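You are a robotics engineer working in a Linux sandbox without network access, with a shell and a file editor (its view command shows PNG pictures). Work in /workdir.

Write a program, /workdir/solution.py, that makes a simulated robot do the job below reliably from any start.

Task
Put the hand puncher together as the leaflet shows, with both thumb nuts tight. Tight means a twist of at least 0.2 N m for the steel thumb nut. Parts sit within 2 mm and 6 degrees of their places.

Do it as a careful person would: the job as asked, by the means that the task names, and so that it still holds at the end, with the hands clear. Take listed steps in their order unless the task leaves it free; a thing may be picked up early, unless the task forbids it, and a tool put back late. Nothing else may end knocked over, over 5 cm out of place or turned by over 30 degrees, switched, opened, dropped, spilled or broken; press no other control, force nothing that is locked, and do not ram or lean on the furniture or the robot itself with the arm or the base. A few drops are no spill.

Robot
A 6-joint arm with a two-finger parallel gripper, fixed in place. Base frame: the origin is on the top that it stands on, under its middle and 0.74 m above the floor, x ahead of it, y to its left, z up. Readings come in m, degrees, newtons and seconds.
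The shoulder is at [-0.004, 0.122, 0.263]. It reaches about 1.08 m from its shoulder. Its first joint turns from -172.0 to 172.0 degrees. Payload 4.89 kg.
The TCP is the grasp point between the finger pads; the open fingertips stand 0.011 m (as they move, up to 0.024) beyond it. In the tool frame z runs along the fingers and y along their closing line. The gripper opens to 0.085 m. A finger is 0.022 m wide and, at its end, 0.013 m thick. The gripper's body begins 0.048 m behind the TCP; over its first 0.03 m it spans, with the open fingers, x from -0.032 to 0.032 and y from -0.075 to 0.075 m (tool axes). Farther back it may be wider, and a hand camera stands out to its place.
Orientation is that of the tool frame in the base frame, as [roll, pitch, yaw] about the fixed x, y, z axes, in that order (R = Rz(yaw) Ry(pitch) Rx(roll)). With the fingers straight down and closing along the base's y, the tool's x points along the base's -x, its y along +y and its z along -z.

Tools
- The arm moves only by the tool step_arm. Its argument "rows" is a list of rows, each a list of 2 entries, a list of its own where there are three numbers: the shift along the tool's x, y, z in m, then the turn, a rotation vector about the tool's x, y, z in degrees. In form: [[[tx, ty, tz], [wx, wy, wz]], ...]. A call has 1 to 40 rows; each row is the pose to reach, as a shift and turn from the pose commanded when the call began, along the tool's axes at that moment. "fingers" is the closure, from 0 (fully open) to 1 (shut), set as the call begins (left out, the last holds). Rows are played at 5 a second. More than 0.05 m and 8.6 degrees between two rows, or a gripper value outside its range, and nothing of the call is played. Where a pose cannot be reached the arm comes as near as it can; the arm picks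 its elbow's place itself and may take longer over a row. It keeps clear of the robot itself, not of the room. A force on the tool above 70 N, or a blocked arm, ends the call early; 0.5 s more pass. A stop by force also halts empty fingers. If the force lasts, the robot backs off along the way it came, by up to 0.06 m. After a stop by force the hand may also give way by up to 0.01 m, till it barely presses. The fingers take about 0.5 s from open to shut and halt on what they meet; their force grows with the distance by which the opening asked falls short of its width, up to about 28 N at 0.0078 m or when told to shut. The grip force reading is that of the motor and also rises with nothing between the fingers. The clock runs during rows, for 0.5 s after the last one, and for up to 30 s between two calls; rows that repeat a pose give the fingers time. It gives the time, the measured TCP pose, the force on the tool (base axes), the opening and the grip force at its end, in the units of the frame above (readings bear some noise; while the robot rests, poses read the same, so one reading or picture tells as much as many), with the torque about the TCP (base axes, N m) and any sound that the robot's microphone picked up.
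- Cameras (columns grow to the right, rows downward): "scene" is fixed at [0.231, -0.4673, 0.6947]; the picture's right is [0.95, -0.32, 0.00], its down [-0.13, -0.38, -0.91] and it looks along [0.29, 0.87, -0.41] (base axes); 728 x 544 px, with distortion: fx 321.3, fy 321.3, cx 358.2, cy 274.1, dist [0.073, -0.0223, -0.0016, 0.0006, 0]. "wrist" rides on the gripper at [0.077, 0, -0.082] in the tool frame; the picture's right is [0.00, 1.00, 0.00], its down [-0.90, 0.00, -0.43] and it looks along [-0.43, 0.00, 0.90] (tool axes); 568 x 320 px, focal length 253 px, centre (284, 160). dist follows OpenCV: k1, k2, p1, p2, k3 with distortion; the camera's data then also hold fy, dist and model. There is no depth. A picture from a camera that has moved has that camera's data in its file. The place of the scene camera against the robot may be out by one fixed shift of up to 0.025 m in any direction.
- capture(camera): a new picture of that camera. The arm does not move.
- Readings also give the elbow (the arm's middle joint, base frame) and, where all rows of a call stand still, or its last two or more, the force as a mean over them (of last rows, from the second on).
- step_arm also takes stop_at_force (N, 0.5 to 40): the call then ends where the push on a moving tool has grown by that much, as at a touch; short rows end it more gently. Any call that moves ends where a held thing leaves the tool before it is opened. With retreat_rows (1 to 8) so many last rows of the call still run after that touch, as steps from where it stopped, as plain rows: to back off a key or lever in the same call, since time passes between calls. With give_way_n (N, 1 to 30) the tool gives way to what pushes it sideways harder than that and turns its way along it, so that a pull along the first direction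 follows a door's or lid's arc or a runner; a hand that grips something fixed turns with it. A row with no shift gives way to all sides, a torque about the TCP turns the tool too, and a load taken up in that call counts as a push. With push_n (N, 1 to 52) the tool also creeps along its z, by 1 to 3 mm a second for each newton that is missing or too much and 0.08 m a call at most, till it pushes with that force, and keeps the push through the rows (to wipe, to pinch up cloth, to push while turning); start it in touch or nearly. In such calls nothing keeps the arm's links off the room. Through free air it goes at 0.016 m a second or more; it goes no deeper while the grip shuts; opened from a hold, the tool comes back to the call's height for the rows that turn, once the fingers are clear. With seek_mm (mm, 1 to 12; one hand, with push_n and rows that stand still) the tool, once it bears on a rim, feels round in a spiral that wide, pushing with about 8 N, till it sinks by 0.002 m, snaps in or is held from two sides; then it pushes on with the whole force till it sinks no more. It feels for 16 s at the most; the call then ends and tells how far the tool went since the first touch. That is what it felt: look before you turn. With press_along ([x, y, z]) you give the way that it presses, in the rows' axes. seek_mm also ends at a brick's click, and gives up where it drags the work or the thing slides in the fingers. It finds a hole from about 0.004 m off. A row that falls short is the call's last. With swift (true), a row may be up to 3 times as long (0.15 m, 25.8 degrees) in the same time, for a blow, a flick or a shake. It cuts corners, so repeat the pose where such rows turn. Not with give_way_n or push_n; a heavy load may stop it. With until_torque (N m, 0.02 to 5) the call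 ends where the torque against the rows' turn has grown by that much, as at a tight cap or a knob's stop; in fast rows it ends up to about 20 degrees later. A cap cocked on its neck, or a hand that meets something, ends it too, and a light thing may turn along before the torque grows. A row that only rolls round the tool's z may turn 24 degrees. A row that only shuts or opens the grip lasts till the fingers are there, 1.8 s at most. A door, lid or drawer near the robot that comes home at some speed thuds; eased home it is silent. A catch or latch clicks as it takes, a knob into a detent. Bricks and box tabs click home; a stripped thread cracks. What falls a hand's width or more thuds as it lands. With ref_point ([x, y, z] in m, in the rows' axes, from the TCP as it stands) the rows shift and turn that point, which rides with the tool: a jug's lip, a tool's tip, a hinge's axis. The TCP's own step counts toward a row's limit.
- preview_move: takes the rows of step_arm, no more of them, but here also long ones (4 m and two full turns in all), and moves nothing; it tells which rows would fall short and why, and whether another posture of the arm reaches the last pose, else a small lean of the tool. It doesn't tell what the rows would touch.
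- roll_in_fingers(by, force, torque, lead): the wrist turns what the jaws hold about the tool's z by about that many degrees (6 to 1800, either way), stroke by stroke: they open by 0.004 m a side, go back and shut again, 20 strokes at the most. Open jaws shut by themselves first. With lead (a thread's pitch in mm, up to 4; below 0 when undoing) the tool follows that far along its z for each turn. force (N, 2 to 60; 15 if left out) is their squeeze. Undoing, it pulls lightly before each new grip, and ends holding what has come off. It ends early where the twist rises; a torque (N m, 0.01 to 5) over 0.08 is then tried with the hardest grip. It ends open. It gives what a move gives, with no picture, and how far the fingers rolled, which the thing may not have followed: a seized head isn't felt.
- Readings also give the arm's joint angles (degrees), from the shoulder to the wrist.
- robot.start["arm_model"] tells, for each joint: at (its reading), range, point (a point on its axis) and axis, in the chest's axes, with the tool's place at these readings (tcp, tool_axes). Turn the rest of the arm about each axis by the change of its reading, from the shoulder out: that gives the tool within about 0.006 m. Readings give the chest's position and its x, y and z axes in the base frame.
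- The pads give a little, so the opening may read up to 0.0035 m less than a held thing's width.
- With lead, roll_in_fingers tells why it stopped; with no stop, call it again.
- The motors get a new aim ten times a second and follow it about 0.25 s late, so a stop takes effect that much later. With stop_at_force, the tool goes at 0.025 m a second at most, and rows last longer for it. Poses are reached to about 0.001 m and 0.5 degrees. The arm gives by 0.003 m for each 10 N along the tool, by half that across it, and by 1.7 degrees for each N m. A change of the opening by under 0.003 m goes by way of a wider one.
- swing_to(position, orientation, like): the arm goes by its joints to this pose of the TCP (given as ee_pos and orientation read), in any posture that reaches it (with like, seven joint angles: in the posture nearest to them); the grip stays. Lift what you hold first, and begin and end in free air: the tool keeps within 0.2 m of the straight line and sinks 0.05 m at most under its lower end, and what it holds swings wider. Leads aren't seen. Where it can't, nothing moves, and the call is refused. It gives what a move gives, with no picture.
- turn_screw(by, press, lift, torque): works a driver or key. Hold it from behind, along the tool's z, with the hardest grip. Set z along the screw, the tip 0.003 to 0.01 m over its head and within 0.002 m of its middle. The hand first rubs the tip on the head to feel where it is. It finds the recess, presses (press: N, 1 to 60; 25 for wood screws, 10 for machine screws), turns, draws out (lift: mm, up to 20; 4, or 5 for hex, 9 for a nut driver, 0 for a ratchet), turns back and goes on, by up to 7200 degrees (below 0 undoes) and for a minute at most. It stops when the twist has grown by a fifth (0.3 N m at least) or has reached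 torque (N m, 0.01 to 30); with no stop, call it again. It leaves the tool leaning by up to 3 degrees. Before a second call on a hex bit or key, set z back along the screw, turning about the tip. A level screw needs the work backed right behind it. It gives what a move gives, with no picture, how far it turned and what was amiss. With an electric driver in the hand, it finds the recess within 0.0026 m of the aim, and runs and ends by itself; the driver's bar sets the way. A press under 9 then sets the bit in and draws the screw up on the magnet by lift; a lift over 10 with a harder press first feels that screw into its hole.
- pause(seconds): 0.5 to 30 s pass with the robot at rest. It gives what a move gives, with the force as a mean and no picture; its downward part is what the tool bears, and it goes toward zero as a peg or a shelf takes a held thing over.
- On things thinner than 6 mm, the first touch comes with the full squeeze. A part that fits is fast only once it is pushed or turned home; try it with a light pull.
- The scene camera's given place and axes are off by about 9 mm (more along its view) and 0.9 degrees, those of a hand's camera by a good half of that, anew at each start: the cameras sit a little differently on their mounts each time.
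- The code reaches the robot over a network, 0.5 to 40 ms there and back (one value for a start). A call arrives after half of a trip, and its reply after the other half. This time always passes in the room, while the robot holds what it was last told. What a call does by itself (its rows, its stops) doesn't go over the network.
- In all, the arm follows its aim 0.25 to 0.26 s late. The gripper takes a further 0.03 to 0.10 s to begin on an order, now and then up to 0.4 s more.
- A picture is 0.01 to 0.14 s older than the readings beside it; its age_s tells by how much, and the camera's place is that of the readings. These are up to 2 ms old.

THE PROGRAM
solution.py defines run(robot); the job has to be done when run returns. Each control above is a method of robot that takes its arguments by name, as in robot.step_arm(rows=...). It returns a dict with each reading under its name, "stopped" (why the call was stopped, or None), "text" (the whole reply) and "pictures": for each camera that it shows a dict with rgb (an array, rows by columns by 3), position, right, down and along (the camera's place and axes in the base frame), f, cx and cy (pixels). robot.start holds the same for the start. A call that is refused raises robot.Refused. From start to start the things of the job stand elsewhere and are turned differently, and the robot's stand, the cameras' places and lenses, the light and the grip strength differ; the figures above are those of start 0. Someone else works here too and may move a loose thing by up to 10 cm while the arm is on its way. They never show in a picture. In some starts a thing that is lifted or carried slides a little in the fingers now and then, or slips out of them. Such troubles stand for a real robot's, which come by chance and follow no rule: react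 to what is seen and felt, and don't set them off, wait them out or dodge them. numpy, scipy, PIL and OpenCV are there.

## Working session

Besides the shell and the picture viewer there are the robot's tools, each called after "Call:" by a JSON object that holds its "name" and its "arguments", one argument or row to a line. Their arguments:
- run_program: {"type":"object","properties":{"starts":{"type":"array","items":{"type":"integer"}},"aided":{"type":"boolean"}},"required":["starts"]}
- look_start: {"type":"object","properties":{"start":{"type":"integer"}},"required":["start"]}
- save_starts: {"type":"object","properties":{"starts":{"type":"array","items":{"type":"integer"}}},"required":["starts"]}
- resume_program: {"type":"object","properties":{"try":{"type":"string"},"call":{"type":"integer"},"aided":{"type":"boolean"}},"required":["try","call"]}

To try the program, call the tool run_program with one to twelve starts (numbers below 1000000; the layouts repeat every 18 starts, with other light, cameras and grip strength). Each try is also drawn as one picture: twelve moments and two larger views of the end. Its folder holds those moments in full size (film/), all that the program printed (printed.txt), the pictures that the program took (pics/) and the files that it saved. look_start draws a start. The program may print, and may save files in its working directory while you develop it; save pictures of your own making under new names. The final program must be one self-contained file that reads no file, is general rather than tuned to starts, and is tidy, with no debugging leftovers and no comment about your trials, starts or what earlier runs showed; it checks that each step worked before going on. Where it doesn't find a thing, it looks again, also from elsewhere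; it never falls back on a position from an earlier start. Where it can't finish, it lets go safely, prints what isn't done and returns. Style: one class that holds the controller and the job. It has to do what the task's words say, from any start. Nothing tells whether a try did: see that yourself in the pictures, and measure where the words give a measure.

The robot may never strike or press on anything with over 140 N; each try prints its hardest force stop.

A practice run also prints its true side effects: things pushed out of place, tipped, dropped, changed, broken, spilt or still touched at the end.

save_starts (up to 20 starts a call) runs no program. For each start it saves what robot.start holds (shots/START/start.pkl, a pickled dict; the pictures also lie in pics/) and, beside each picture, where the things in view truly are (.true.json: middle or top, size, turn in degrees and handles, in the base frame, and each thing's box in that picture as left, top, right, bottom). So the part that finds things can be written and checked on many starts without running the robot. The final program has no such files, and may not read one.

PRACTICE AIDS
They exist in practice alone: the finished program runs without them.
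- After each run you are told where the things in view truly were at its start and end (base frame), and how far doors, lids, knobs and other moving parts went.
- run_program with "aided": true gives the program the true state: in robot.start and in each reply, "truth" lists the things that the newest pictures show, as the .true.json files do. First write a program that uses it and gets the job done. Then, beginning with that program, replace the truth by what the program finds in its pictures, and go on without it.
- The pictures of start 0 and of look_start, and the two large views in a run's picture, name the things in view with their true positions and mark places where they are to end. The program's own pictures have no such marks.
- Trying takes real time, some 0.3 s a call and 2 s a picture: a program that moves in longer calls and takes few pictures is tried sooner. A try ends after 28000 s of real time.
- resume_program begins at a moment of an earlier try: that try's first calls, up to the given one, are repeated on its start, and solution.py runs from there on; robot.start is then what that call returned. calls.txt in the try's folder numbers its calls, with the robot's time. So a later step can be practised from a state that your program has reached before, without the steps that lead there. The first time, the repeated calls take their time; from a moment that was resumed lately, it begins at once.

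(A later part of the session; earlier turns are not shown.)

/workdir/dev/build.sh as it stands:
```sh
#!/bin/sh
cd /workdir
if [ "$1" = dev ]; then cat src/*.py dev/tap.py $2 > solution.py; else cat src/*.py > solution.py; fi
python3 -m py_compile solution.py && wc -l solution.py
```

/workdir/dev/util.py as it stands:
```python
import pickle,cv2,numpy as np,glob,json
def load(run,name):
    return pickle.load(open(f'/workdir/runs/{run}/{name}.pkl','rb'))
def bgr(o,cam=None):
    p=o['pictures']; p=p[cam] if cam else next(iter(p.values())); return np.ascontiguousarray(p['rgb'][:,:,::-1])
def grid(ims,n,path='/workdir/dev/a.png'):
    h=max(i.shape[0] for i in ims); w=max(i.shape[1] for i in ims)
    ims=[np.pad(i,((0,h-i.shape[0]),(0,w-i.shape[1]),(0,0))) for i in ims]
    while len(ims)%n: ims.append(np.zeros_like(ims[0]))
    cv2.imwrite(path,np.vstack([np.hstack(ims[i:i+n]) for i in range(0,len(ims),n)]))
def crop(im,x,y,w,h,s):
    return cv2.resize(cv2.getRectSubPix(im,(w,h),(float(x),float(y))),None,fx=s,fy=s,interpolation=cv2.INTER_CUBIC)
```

```bash
cd /workdir && cat src/40_planning.py; cat dev/tap.py; cat dev/sum.py; cat dev/ed.py
```

```text
# ---------------------------------------------------------------- grasps and viewpoints

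def empty_slots():
    """The parts' places in the base's frame in the leaflet's order, with how far each part travels down into its place."""
    slots = []
    for kind, xs, y, z, depth in (("die", (-34, 34), -15, 11.4, 6.5), ("strip", (0,), 12.5, 18, 36), ("bar", (0,), 3.6, 31, 23),
                                  ("nut", (-78, 78), 22, 45, 9), ("spring", (-34, 34), -15, 42, 3),
                                  ("pin", (-34, 34), -15, 31.8, 30.2)):
        for x in xs:
            slot = body(kind, np.eye(3), np.array([x, y, z]) * MM)
            slot.depth, slot.filled, slot.tight = depth * MM, False, False
            slots.append(slot)
    return slots


def covers(upper, lower):
    return ((lower.kind, upper.kind) in (("die", "bar"), ("strip", "bar"), ("bar", "nut"), ("spring", "pin"))
            and (lower.kind != "spring" or upper.p[0] == lower.p[0]))


def grip(width, y, z0, z1, lowest, steepest, offsets=(0,)):
    """Where the pads take a part (mm): on a line from z0 to z1, shifted along x by one of the offsets.

    To fit the part, their tips stay above `lowest` and the tool within `steepest` degrees of its axis.
    """
    line = np.linspace([0, y, z0], [0, y, z1], 12)
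    return Record(width=width * MM, line=line * MM, lowest=lowest * MM, steepest=steepest, offsets=np.array(offsets) * MM)


GRIPS = {"die": grip(22, 0, 1, 16, 8, 16), "spring": grip(19, 0, 1, 19, 6, 16), "nut": grip(26.8, 0, 1, 14, 2.5, 1),
         "pin": grip(27.5, 0, 32, 44, 28, 56), "bar": grip(58.2, 0, 1, 13, 2.5, 16, (0, -8, 8, -25, 25)),
         "strip": grip(22, 9.55, 1, 12, 2.5, 16, (0, -12, 12, -30, 30, -50, 50))}
APPROACH = 0.045
RELEASE_GAP = 0.008
UPRIGHT, EITHER_END, LYING = (0,), (0, 180), (90, -90)
STANCES = {"die": (EITHER_END, LYING), "nut": (EITHER_END, LYING), "spring": (EITHER_END, LYING),
           "pin": (LYING, UPRIGHT), "strip": (EITHER_END,), "bar": (UPRIGHT,)}


def flipped(part):
    return centred(part.kind, part.R @ turn([0, 1, 0], 180), centre(part))


def width_askew(kind, skew):
    """The gap between the pads when they hold a long part that many degrees askew."""
    return GRIPS[kind].width / np.cos(np.radians(skew)) + 2 * PAD_HALF_WIDTH * np.tan(np.radians(skew))


def closings(part, freely):
    """The lines along which the fingers may close on a part, as (direction, width, price).

    Freely, a round part may also be taken by its ends, and a long one askew.
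    """
    width, axis = GRIPS[part.kind].width, part.R[:, 2]
    if part.shape.round:
        level = unit(np.cross(UP, axis)) if tilt(part) % 179 > 1 else part.R[:, 0]
        lines = [(turn(axis, a) @ level, width, 0) for a in range(0, 180, 15)]
        lines += [(axis, part.shape.size[2], 3)] * freely
    else:
        lines = [(part.R[:, 1], width, 0)]
        for skew in (0, -12, 12, -24, 24) * freely:
            lines.append((turn(UP, skew) @ unit(part.R[:, 1] * FLAT), width_askew(part.kind, abs(skew)), 1 + 0.15 * abs(skew)))
    return [(side * y, width, price) for y, width, price in lines for side in (1, -1) if abs(y[2]) < 0.4]


def grasp_options(part, steepest):
    """Ways to take a part with the tool at most `steepest` degrees off its axis, each with a cost."""
    spec = GRIPS[part.kind]
    variants = [part, flipped(part)] if part.kind != "pin" and tilt(part) > 70 else [part]
    for variant, (y, width, price) in product(variants, closings(part, steepest > 90)):
        axis = variant.R[:, 2]
        by_its_ends = abs(y @ axis) > 0.7
        toward = UP if by_its_ends else axis
        for z in Rotation.from_rotvec(np.outer(range(0, 360, 3), y), degrees=True).apply(unit(y * (y @ toward) - toward)):
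            slant = angle(z, -axis)
            if z[2] > -0.48 or slant > steepest:
                continue
            cost = price + 0.025 * slant + 0.008 * angle(z, -UP) + 3 * abs(y[2])
            line = centre(part) + np.linspace(-6, 6, 12)[:, None] * MM * z if by_its_ends else spec.line @ variant.R.T + variant.p
            for offset in spec.offsets if steepest > 90 else spec.offsets[:3]:
                yield Record(part=variant, R=np.column_stack([np.cross(y, z), y, z]), width=width,
                             line=line + offset * variant.R[:, 0], cost=cost + 30 * abs(offset))


def pad_place(grasp, lowest, floor):
    """The fingertips' place that covers most of the grip line and stays high enough, and the share covered."""
    part, R = grasp.part, grasp.R
    shifts = grid(np.arange(-8, 9), [0], np.arange(-4, 14, 0.5)) * MM
    tips = grasp.line.mean(0) + shifts @ R.T
    high = (((tips - part.p) @ part.R[:, 2] - PAD_HALF_WIDTH * abs(R[:, 0] @ part.R[:, 2]) >= lowest - 1e-6)
            & (tips[:, 2] - PAD_HALF_WIDTH * abs(R[2, 0]) >= floor))
    local = (grasp.line - tips[:, None]) @ R
    inside = np.minimum(PAD_HALF_WIDTH - 1.5 * MM - abs(local[..., 0]), -local[..., 2])
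    cover = high * np.clip(inside / (4 * MM) + 0.5, 0, 1).mean(1)
    best = np.argmax(cover - abs(shifts) @ [12, 0, 3])
    return tips[best], cover[best]


def gripped(part, pose, width):
    """A part in the tool frame, once the pads have centred it and squared it up as far as their gap tells."""
    held, y = relative(part, *pose), np.array([0.0, 1.0, 0.0])
    middle = GRIPS[part.kind].line.mean(0)
    if not part.shape.round:
        side, skews = y * np.sign(held.R[1, 1]), np.arange(5, 40)
        left = np.interp(width, width_askew(part.kind, skews), skews, left=0) / max(angle(held.R[:, 1], side), 5)
        square = tip_over(held.R[:, 1], side + min(left, 1) * (held.R[:, 1] - side))
    elif abs(held.R[1, 2]) > 0.7:
        square, middle = tip_over(held.R[:, 2], y * np.sign(held.R[1, 2])), part.shape.middle
    else:
        square = tip_over(held.R[:, 2], held.R[:, 2] * (1 - y))
    R = square @ held.R
    held = body(part.kind, R, (held.p + held.R @ middle) * (1 - y) - R @ middle)
    held.width = width
    return held


def holding(held, goal):
    """The tool pose that puts the held part on the goal."""
    R = goal.R @ held.R.T
    return goal.p - R @ held.p, R


def tightness(pose, opening, things):
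    """A cost for coming close to things beside the hand."""
    return 200 * max(0, 0.007 - clearance(shifted(pose, 0.006 * UP), opening, things))


def effort(start, end):
    """A cost for rolling the wrist far and for folding the arm up."""
    arm = posture(*end)
    return 0.002 * abs(arm.roll - posture(*start).roll) + 15 * max(0, 0.26 - arm.span)


def cheapest(options, surcharge):
    """The option with the least cost plus surcharge; a surcharge of None rules an option out."""
    best, least = None, np.inf
    for option in sorted(options, key=lambda o: o.cost):
        if option.cost >= least:
            break
        extra = surcharge(option)
        if extra is not None and option.cost + extra < least:
            best, least = option, option.cost + extra
    if best:
        best.cost = least
    return best


def plan_insertion(held, start, goal, things):
    """The tool's pose with the held part on its goal; round parts may turn on the spot."""
    opening = held.width + RELEASE_GAP
    poses = [holding(held, body(goal.kind, turn(UP, yaw) @ goal.R, goal.p))
             for yaw in (range(0, 360, 20) if held.shape.round else [0])]

    def surcharge(option):
        if min(clearance(shifted(option.pose, rise * UP), opening, things) for rise in (0, 0.05)) > 0.3 * MM:
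            return tightness(option.pose, opening, things)
    return cheapest([Record(pose=pose, cost=effort(start, pose)) for pose in poses if comfortable(pose)], surcharge)


def free_spots(table, near, things):
    """Places on bare cloth, the best first: roomy ones, well within reach and close to a point."""
    cells = table.cells[(norm(table.cells) > 0.38) & (norm(table.cells) < 0.9)]
    room = np.min([table.to_rim(cells)[0]] + [distance(cells + 0.012 * UP, thing) for thing in things], axis=0)
    costs = norm(cells - near) + 5 * np.maximum(0.09 - room, 0) + 10 * (room < 0.035)
    spots = []
    while len(spots) < 20 and costs.min() < 10:
        spots.append(cells[costs.argmin()])
        costs[norm(cells - spots[-1]) < 0.045] = np.inf
    return spots


def plan_set_down(held, start, slopes, spots, table, things):
    """A tool pose that puts the held part on one of the spots, its axis at about one of the slopes,
    where it can be taken up again."""
    pitch = np.degrees(np.arctan2(held.R[0, 2], held.R[2, 2]))
    by_its_ends = abs(held.R[1, 2]) > 0.7
    points, room = hand_points(round((held.width + RELEASE_GAP) / MM))
    options = []
    for slope, slack in product(slopes, (0, -8, 8, -16, 16) if held.shape.round else (0,)):
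        lean = slack if by_its_ends else wrap(180 + pitch - slope - slack)
        R = tool_axes(0, lean)
        part = carried(held, np.zeros(3), R)
        foot = centre(part) * FLAT + skin(part)[:, 2].min() * UP
        if abs(lean) < 60 and (points @ R[2] - room).min() > foot[2] + 0.3 * MM and (slopes == LYING or not by_its_ends):
            options += [Record(R=R, foot=foot, way=way, spot=spot, cost=0.06 * rank + 0.04 * abs(slack))
                        for rank, spot in enumerate(spots) for way in range(0, 360, 30)]

    def surcharge(option):
        spin = turn(UP, option.way)
        option.pose = option.spot - spin @ option.foot, spin @ option.R
        part = carried(held, *option.pose)
        poses = [(shifted(option.pose, 0.015 * UP), held)]
        if slopes == LYING:
            poses.append(((centre(part) + 0.02 * UP, tool_axes(heading(part.R[:, 2]), -50)), None))
        if (all(comfortable(pose) for pose, _ in poses) and table.to_rim(skin(part) * FLAT)[0].min() > 0.01
                and all(clearance(pose, held.width + 0.014, things, load) > 0.008 for pose, load in poses)):
            one_grip_only = not held.shape.round and abs(posture(option.pose[0], tool_axes(option.way)).roll) % 150 < 30
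            return 0.4 * sum(effort(start, pose) for pose, _ in poses) + one_grip_only
    return cheapest(options, surcharge)


def plan_grasp(part, start, steepest, lowest, plan_release, things):
    """The best grasp that can be reached, and for which `plan_release` finds a way to let go."""
    floor = skin(part)[:, 2].min() + 1.5 * MM
    upright = body(part.kind, np.eye(3), np.zeros(3))
    best_cover = pad_place(Record(part=upright, R=tool_axes(0), line=GRIPS[part.kind].line), lowest, 1.5 * MM)[1]

    def surcharge(grasp):
        for rise in np.array([0, 2, 5, 9, 14]) * MM:
            tips, cover = pad_place(grasp, lowest, floor + rise)
            pose = grasp.pose = tips - finger_depth(grasp.width) * grasp.R[:, 2], grasp.R
            steps = [shifted(pose, -back * grasp.R[:, 2]) for back in np.linspace(0, APPROACH, 4)]
            if cover < 0.33 or not comfortable(pose) or posture(*steps[-1]).span < SHORTEST_SPAN + 0.02:
                return None
            for gap, price in ((0.014, 0), (0.008, 0.4)) if clearance(pose, grasp.width, things) > 0.5 * MM else ():
                grasp.opening = min(grasp.width + gap, FULL_OPENING)
                if all(clearance(step, grasp.opening, things + [grasp.part]) > 0.5 * MM for step in steps):
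                    release = plan_release(gripped(grasp.part, pose, grasp.width), pose)
                    return release and (price + 3 * max(0, best_cover - cover) + effort(start, pose)
                                        + tightness(pose, grasp.opening, things) + 0.5 * release.cost)
    return cheapest(grasp_options(part, steepest), surcharge)


def plan_view(target, reach, start, things, earlier=(), facing=None):
    """A tool pose from which the camera sees the target, from another side than in the earlier views."""
    rays = [unit([-0.3, side, 1]) for side in (0, -0.45, 0.45)] + [unit([-0.8, 0, 1])]
    facings = [facing] if facing is not None else heading(-start[1][:, 0] * FLAT) + np.arange(0, 360, 30)
    options = []
    for way, lean, ray, longer in product(facings, (0, -15, 15, -30, 30, -45), rays, (1, 1.25, 1.6)):
        R = tool_axes(way, lean)
        eye = target - R @ ray * reach * longer
        pose = eye - R @ CAMERA_PLACE, R
        alike = sum(max(0, 42 - angle(eye - target, view.p - target)) for view in earlier)
        cost = (0.004 * norm(turn_vector(start[1].T @ R)) + 0.004 * abs(lean) + norm(pose[0] - start[0]) + 0.4 * abs(ray[1])
                + 2 * (longer - 1) + 0.04 * alike + 0.03 * max(0, angle(eye - target, UP) - 30))
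        options.append(Record(pose=pose, eye=eye, cost=cost))
    ring = circle(*target, 0.012, 8)[0]
    blockers = [thing for thing in things if distance(target, thing) > 0.004]

    def surcharge(option):
        if comfortable(option.pose) and clearance(option.pose, FULL_OPENING, things, floor=TALLEST_PART) > 0.014:
            return effort(start, option.pose) + 3 * hidden(ring, option.eye, blockers).mean()
    return cheapest(options, surcharge)


# ================================================================ development wrapper
import pickle, time, traceback, builtins
np.set_printoptions(precision=2, suppress=True, linewidth=200)
NAMES={'hand punch base':'base','stop strip':'strip','guide bar':'bar','punch die':'die','rubber spring':'spring','punch pin':'pin','steel thumb nut':'nut','punch parts board':'board','leaflet':'leaflet'}
LOG=open('log.txt','w')
class Tap:
    def __init__(s,r): s.r=r; s.start=r.start; s.Refused=r.Refused; s.n=0; s.state=r.start; s.truth=[]; s.T=[]
    def __getattr__(s,name):
        def f(**kw):
            o=getattr(s.r,name)(**kw); s.n+=1
            if name=='capture':
                pickle.dump(dict(o,state={k:v for k,v in s.state.items() if k!='pictures'}),open('v%03d.pkl'%s.n,'wb'))
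                s.truth=[t for t in o.get('truth',[]) if t['name'] in NAMES]
                s.T=[t for t in s.T if not any(u['name']==t['name'] and norm(np.array(u['centre'])-t['centre'])<.015 for u in s.truth)]+s.truth
            elif 'ee_pos' in o:
                s.state=o
                if name!='step_arm' or 'push_n' in kw or (o['stopped'] and 'stop_at_force' not in kw):
                    log('   ',name,'seek' if 'push_n' in kw else '',str(o['stopped'])[:70],o.get('fingers rolled',''),np.array(o['ft_force']))
                snd=[l for l in o['text'].split('\n') if 'sound' in l or 'heard' in l or 'microph' in l]
                if snd: log('    SOUND',snd)
            return o
        return f
def log(*x): builtins.print('#%d %.0fs'%(TAP.n,TAP.state['time_s']),*x,file=LOG,flush=True)
def print(*x): log('PRINT',*x); builtins.print(*x)
def versus(t,fresh=False):
    if t is None: return 'None'
    c=[u for u in (TAP.truth if fresh else TAP.T) if NAMES[u['name']]==t.kind]; s='%s%s t%.0f'%(t.kind,' %.2f'%t.score if hasattr(t,'score') else '',tilt(t))
    if not c: return s+' at %s'%(centre(t)*1000)
    u=min(c,key=lambda u:norm(np.array(u['centre'])-centre(t))); d=(centre(t)-u['centre'])*1000
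    return '%s%s/%d d[%.1f %.1f %.1f]%s'%('!!' if norm(d)>5 or abs(tilt(t)-u['tilt'])>6 else '',s,u['tilt'],*d,'' if t.shape.round else ' y%.1f'%wrap(heading(t.R[:,0])-u['yaw']))
def hook(name,after):
    old=getattr(Assembler,name)
    def new(self,*a,**k):
        t=time.process_time(); r=old(self,*a,**k)
        try: log(name,after(self,r,*a,**k),'cpu%.0f'%(time.process_time()-t))
        except Exception: log(name,traceback.format_exc())
        return r
    setattr(Assembler,name,new)
_support=support; LAST=[]
def support(g,v,o):
    r=_support(g,v,o); LAST[:]=[r,g]; return r
def snapshot(s,name):
    pickle.dump({k:([Record(**{a:b for a,b in vars(t).items() if a not in('views','shape','first_seen','terms')}) for t in v] if isinstance(v,list) else v) for k,v in vars(s).items() if k not in('robot','held') and (k!='table' or name=='state')},open('%s%03d.pkl'%(name,TAP.n),'wb')); return ''
hook('overview',lambda s,r:', '.join(versus(t) for t in [s.base]+s.scenery[:2]))
hook('calibrate_camera',lambda s,r,v:'%s %s %s'%(s.mount_error[:3]*1000,np.degrees(s.mount_error[3:]),versus(s.base)))
hook('survey',lambda s,r,*a:snapshot(s,'state')+', '.join(versus(t) for t in s.scenery[:2]+s.loose))
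hook('inspect',lambda s,r,p:snapshot(s,'state')+versus(r)+' r%.2f'%norm(r.p))
hook('choose_grasp',lambda s,r,*a:r[0] and 'direct %s lean %.0f slant %.0f open %.0f cost %.2f'%(r[1],angle(r[0].R[:,2],-UP),angle(r[0].R[:,2],-r[0].part.R[:,2]),r[0].opening*1000,r[0].cost))
hook('pick',lambda s,r,p,g:'support %.2f open %.1f %s arm %s'%(LAST[0],s.opening*1000,versus(carried(s.held,*s.pose),True),(s.p-g.pose[0])*1000))
hook('see_held',lambda s,r,v:'%s %s model: %s open %.1f'%(departure(r,s.held)[:3]*1000,np.degrees(departure(r,s.held)[3:]),versus(carried(s.held,*s.pose),True),s.opening*1000))
hook('locate_base',lambda s,r,*a:'support %.2f %s'%(LAST[0],versus(s.base)))
hook('seated',lambda s,r,sl,v:'%s | support %.2f colour %.2f %s off %s'%(r and 'ok',LAST[0],colour_shares(LAST[1][0],clues(sl.kind,v,None,[]))[0],versus(LAST[1][0]),(LAST[1][0].p-s.in_place(sl).p)*1000))
hook('lower_into',lambda s,r,sl,e:'%s %s'%(r,(s.p-e[0])*1000))
hook('set_down',lambda s,r:'at %s tilt %.0f low %.1f'%(r.p*1000,tilt(r),skin(r)[:,2].min()*1000))
def run(robot):
    global TAP
    TAP=Tap(robot)
    try: Assembler(TAP).run()
    except Exception: log(traceback.format_exc()); raise
import re,sys,glob,numpy as np,collections
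S=collections.defaultdict(list)
for f in sorted(glob.glob(f'/workdir/runs/{sys.argv[1]}_start*/log.txt')):
    s=f.split('start')[1].split('/')[0]
    for l in open(f):
        l=l.strip(); n=l.split()[0] if l else ''
        if 'Traceback' in l or 'Error' in l: print(s,l[:150])
        if 'PRINT' in l and 'assembled' not in l or 'choose_grasp None' in l or 'SOUND' in l: print(s,l[:130])
        for step in ('survey','inspect','calibrate_camera'):
            if f' {step} ' in l:
                for m in re.finditer(r'(!!)?(\w+) ?([\d.]+)? t(\d+)/(\d+) d\[(.*?)\]',l):
                    e=np.linalg.norm(np.array(m[6].split(),float)); sc=float(m[3] or 1); S[step,m[2]].append((sc,e))
                    if m[2]!='leaflet' and (m[1] or e>2.5 or sc<.6) or e>10: print(s,n,step,m[0])
        m=re.search(r'seated (\w+) \| support ([\d.]+) colour ([\d.]+) (!!)?(\w+)',l)
        if m and (m[1]=='ok' and (m[4] or float(m[2])<.66 or float(m[3])<.35) or m[1]=='None' and (not m[4] or float(m[2])>.45 and float(m[3])>.1)): print(s,l[:140])
        if 'lower_into False' in l: print(s,l[:100])
        m=re.search(r'pick support ([\d.]+)',l)
        if m and (float(m[1])<.45 or '!!' in l): print(s,l[:120])
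        m=re.search(r'locate_base support ([\d.]+) .* d\[(.*?)\]',l)
        if m and (float(m[1])<.5 or np.linalg.norm(np.array(m[2].split(),float))>2): print(s,l[:120])
if len(sys.argv)>2:
    for k,v in sorted(S.items()): v=np.array(v); print(k,len(v),'score min %.2f med %.2f err med %.1f max %.1f'%(v[:,0].min(),np.median(v[:,0]),np.median(v[:,1]),v[:,1].max()))
def sub(f,a,b,n=1):
    f='/workdir/src/'+{'G':'10_geometry','A':'20_arm','V':'30_vision','F':'35_finding','P':'40_planning','J':'50_job'}.get(f,f)+'.py' if len(f)==1 else f
    s=open(f).read(); assert s.count(a)>=1,(f,a); open(f,'w').write(s.replace(a,b,n))
```

```bash
cd /workdir && dev/build.sh dev
```

```text
1645 solution.py
```

Call:
{"name": "run_program", "arguments": {
  "starts": [54,55,56,59,61,63],
  "aided": true
}}

```text
start 54: the program ran to its end; ended at 1595 s after 541 calls; force stops 0; side effects: none; picture: runs/013_start54/film.png
truly, at the start (base frame, m): hand punch base middle [0.455, 0.092, 0.027], turned 171.0 degrees; stop strip middle [0.936, 0.106, 0.016], turned 177.0 degrees; guide bar middle [0.974, -0.001, 0.016], turned 162.0 degrees; punch die middle [0.801, -0.056, 0.009], turned -116.0 degrees; rubber spring middle [0.584, -0.001, 0.01], turned -10.0 degrees; punch pin middle [0.955, 0.212, 0.024], turned -128.0 degrees; punch die middle [1.091, 0.12, 0.009], turned -179.0 degrees; rubber spring middle [0.669, 0.118, 0.01], turned -77.0 degrees; punch pin middle [0.833, 0.208, 0.016], turned 176.0 degrees; steel thumb nut middle [0.692, -0.003, 0.008], turned 80.0 degrees; steel thumb nut middle [0.616, 0.134, 0.008], turned 78.0 degrees; plate cleaner cap middle [0.55, -0.37, 0.231], turned -165.0 degrees; plate cleaner flip lid middle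 [0.558, -0.399, 0.254], turned to 125.0 degrees (shut 0.0, open 140.0); plate cleaner bottle middle [0.55, -0.37, 0.119], turned -165.0 degrees; large printing plate middle [0.275, -0.257, 0.0], turned -180.0 degrees
truly, at the end (base frame, m): hand punch base middle [0.454, 0.093, 0.027], turned 170.0 degrees; stop strip middle [0.451, 0.08, 0.024], turned 170.0 degrees; guide bar middle [0.453, 0.09, 0.038], turned 170.0 degrees; punch die middle [0.49, 0.101, 0.02], turned -106.0 degrees; rubber spring middle [0.49, 0.101, 0.052], turned 6.0 degrees; punch pin middle [0.423, 0.113, 0.056], turned -135.0 degrees; punch die middle [0.423, 0.113, 0.02], turned -135.0 degrees; rubber spring middle [0.423, 0.113, 0.052], turned -85.0 degrees; punch pin middle [0.49, 0.102, 0.056], turned -166.0 degrees; steel thumb nut middle [0.373, 0.085, 0.052], turned -50.0 degrees; steel thumb nut middle [0.526, 0.057, 0.052], turned 48.0 degrees
truly, parts that move: plate cleaner flip lid turns from 0 (shut) to 140 (open) degrees: 125 at the start, 125 to 125 on the way, 125 at the end
Setback: the nut is no longer in the fingers.
Setback: the nut is not where it was.
The hand puncher is assembled and both nuts are tight.

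start 55: the program ran to its end; ended at 1243 s after 413 calls; force stops 0; side effects: none; picture: runs/013_start55/film.png
truly, at the start (base frame, m): hand punch base middle [0.49, 0.054, 0.027], turned 173.0 degrees; stop strip middle [0.997, 0.084, 0.015], turned -38.0 degrees; guide bar middle [0.934, -0.113, 0.014], turned 153.0 degrees; punch die middle [0.791, -0.079, 0.018], turned 62.0 degrees; rubber spring middle [0.779, -0.13, 0.01], turned 40.0 degrees; punch pin middle [0.527, -0.077, 0.024], turned 56.0 degrees; punch die middle [0.869, 0.126, 0.009], turned -144.0 degrees; rubber spring middle [0.612, -0.14, 0.01], turned 113.0 degrees; punch pin middle [0.65, -0.041, 0.014], turned -93.0 degrees; steel thumb nut middle [0.666, -0.105, 0.008], turned 69.0 degrees; steel thumb nut middle [0.793, 0.069, 0.017], turned -83.0 degrees
truly, at the end (base frame, m): hand punch base middle [0.489, 0.055, 0.027], turned 172.0 degrees; stop strip middle [0.488, 0.043, 0.024], turned 172.0 degrees; guide bar middle [0.489, 0.053, 0.038], turned 172.0 degrees; rubber spring middle [0.457, 0.075, 0.052], turned 52.0 degrees; punch pin middle [0.525, 0.066, 0.056], turned 70.0 degrees; rubber spring middle [0.525, 0.066, 0.052], turned 125.0 degrees; punch pin middle [0.457, 0.075, 0.056], turned -46.0 degrees; steel thumb nut middle [0.563, 0.022, 0.052], turned -4.0 degrees; steel thumb nut middle [0.409, 0.044, 0.052], turned -116.0 degrees
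truly, parts that move: plate cleaner flip lid turns from 0 (shut) to 140 (open) degrees: 125 at the start, 125 to 125 on the way, 125 at the end
Setback: the pin is no longer in the fingers.
The hand puncher is assembled and both nuts are tight.

start 56: the program ran to its end; ended at 1336 s after 459 calls; force stops 0; side effects: none; picture: runs/013_start56/film.png
truly, at the start (base frame, m): hand punch base middle [0.541, -0.181, 0.027], turned -40.0 degrees; stop strip middle [0.902, -0.59, 0.014], turned 135.0 degrees; guide bar middle [0.756, -0.559, 0.016], turned 135.0 degrees; punch die middle [0.744, -0.627, 0.009], turned -57.0 degrees; rubber spring middle [0.601, -0.418, 0.01], turned 167.0 degrees; punch pin middle [0.556, -0.448, 0.024], turned 158.0 degrees; punch die middle [0.646, -0.318, 0.009], turned 143.0 degrees; rubber spring middle [0.825, -0.489, 0.019], turned -92.0 degrees; punch pin middle [0.924, -0.497, 0.033], turned 89.0 degrees; steel thumb nut middle [0.584, -0.334, 0.008], turned 81.0 degrees; steel thumb nut middle [0.696, -0.242, 0.008], turned -34.0 degrees; punch parts board middle [0.778, -0.481, 0.021], turned 135.0 degrees; leaflet middle [0.529, -0.66, 0.133], turned 141.0 degrees
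truly, at the end (base frame, m): hand punch base middle [0.54, -0.181, 0.027], turned -40.0 degrees; guide bar middle [0.542, -0.178, 0.038], turned -41.0 degrees; punch die middle [0.557, -0.214, 0.02], turned -58.0 degrees; rubber spring middle [0.504, -0.169, 0.052], turned 160.0 degrees; punch pin middle [0.505, -0.169, 0.056], turned 177.0 degrees; punch die middle [0.505, -0.17, 0.02], turned 164.0 degrees; rubber spring middle [0.556, -0.213, 0.052], turned -86.0 degrees; punch pin middle [0.556, -0.214, 0.056], turned 88.0 degrees; steel thumb nut middle [0.495, -0.113, 0.052], turned 59.0 degrees; steel thumb nut middle [0.614, -0.214, 0.052], turned -60.0 degrees
truly, parts that move: plate cleaner flip lid turns from 0 (shut) to 140 (open) degrees: 125 at the start, 125 to 125 on the way, 125 at the end
Setback: the spring is not between the fingers.
Setback: the pin does not sit in its place.
The hand puncher is assembled and both nuts are tight.

start 59: the program ran to its end; ended at 1158 s after 346 calls; force stops 0; side effects: none; picture: runs/013_start59/film.png
truly, at the start (base frame, m): hand punch base middle [0.546, 0.025, 0.027], turned -90.0 degrees; stop strip middle [1.054, 0.067, 0.012], turned -173.0 degrees; guide bar middle [0.929, -0.124, 0.012], turned -9.0 degrees; punch die middle [0.804, -0.114, 0.009], turned 95.0 degrees; rubber spring middle [0.866, 0.052, 0.019], turned 155.0 degrees; punch pin middle [0.776, -0.04, 0.033], turned -70.0 degrees; punch die middle [0.971, 0.009, 0.018], turned 83.0 degrees; rubber spring middle [0.836, -0.02, 0.019], turned 111.0 degrees; punch pin middle [0.639, -0.077, 0.024], turned 161.0 degrees; steel thumb nut middle [0.792, 0.052, 0.017], turned 72.0 degrees; steel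 thumb nut middle [0.911, -0.031, 0.017], turned 111.0 degrees
truly, at the end (base frame, m): hand punch base middle [0.543, 0.024, 0.027], turned -90.0 degrees; stop strip middle [0.555, 0.023, 0.024], turned -90.0 degrees; guide bar middle [0.546, 0.023, 0.038], turned -90.0 degrees; rubber spring middle [0.528, -0.01, 0.052], turned 159.0 degrees; punch pin middle [0.528, -0.01, 0.056], turned -81.0 degrees; rubber spring middle [0.529, 0.058, 0.052], turned 121.0 degrees; punch pin middle [0.528, 0.058, 0.056], turned 172.0 degrees; steel thumb nut middle [0.565, 0.102, 0.052], turned 57.0 degrees; steel thumb nut middle [0.565, -0.054, 0.052], turned 80.0 degrees
truly, parts that move: plate cleaner flip lid turns from 0 (shut) to 140 (open) degrees: 125 at the start, 125 to 125 on the way, 125 at the end
The hand puncher is assembled and both nuts are tight.

start 61: the program ran to its end; ended at 1170 s after 370 calls; force stops 0; side effects: none; picture: runs/013_start61/film.png
truly, at the start (base frame, m): hand punch base middle [0.484, 0.069, 0.027], turned 16.0 degrees; stop strip middle [0.986, -0.139, 0.007], turned -178.0 degrees; guide bar middle [0.936, -0.038, 0.016], turned 176.0 degrees; punch die middle [0.742, 0.058, 0.012], turned -110.0 degrees; rubber spring middle [0.912, 0.034, 0.019], turned -71.0 degrees; punch pin middle [0.662, -0.028, 0.024], turned -137.0 degrees; punch die middle [1.113, 0.06, 0.009], turned -83.0 degrees; rubber spring middle [0.591, -0.144, 0.01], turned 102.0 degrees; punch pin middle [0.54, -0.05, 0.024], turned -72.0 degrees; steel thumb nut middle [0.719, -0.044, 0.008], turned -156.0 degrees; steel thumb nut middle [0.834, -0.127, 0.008], turned 2.0 degrees
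truly, at the end (base frame, m): hand punch base middle [0.482, 0.07, 0.027], turned 17.0 degrees; stop strip middle [0.478, 0.082, 0.024], turned 17.0 degrees; guide bar middle [0.481, 0.072, 0.038], turned 17.0 degrees; rubber spring middle [0.519, 0.065, 0.052], turned -80.0 degrees; punch pin middle [0.518, 0.065, 0.056], turned -141.0 degrees; rubber spring middle [0.454, 0.045, 0.052], turned 118.0 degrees; punch pin middle [0.453, 0.045, 0.056], turned -54.0 degrees; steel thumb nut middle [0.401, 0.068, 0.052], turned 159.0 degrees; steel thumb nut middle [0.551, 0.113, 0.052], turned -118.0 degrees
truly, parts that move: plate cleaner flip lid turns from 0 (shut) to 140 (open) degrees: 125 at the start, 125 to 125 on the way, 125 at the end
The hand puncher is assembled and both nuts are tight.

start 63: the program ran to its end; ended at 1335 s after 435 calls; force stops 0; side effects: none; picture: runs/013_start63/film.png
truly, at the start (base frame, m): hand punch base middle [0.526, -0.163, 0.027], turned 106.0 degrees; stop strip middle [0.811, -0.504, 0.016], turned 135.0 degrees; guide bar middle [0.729, -0.594, 0.014], turned -42.0 degrees; punch die middle [0.879, -0.626, 0.009], turned -162.0 degrees; rubber spring middle [0.589, -0.326, 0.01], turned -49.0 degrees; punch pin middle [0.585, -0.499, 0.024], turned 5.0 degrees; punch die middle [0.938, -0.563, 0.011], turned -139.0 degrees; rubber spring middle [0.643, -0.38, 0.01], turned 112.0 degrees; punch pin middle [0.487, -0.299, 0.024], turned -31.0 degrees; steel thumb nut middle [0.745, -0.284, 0.008], turned -43.0 degrees; steel thumb nut middle [0.416, -0.369, 0.008], turned 9.0 degrees; plate cleaner flip lid middle [0.183, -0.606, 0.254], turned to 125.0 degrees (shut 0.0,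 open 140.0); plate cleaner cap middle [0.198, -0.58, 0.231], turned 150.0 degrees; plate cleaner bottle middle [0.198, -0.58, 0.119], turned 150.0 degrees; leaflet middle [0.533, -0.66, 0.133], turned 131.0 degrees; large printing plate middle [0.084, -0.305, 0.0], turned 135.0 degrees
truly, at the end (base frame, m): hand punch base middle [0.524, -0.162, 0.027], turned 106.0 degrees; stop strip middle [0.512, -0.165, 0.024], turned 106.0 degrees; guide bar middle [0.521, -0.162, 0.038], turned 105.0 degrees; rubber spring middle [0.548, -0.19, 0.052], turned -45.0 degrees; punch pin middle [0.53, -0.125, 0.056], turned 31.0 degrees; rubber spring middle [0.53, -0.125, 0.052], turned 118.0 degrees; punch pin middle [0.548, -0.19, 0.056], turned -26.0 degrees; steel thumb nut middle [0.482, -0.093, 0.052], turned -166.0 degrees; steel thumb nut middle [0.523, -0.243, 0.052], turned 162.0 degrees
truly, parts that move: plate cleaner flip lid turns from 0 (shut) to 140 (open) degrees: 125 at the start, 125 to 125 on the way, 125 at the end
Setback: something is in the way to the die.
The hand puncher is assembled and both nuts are tight.
```

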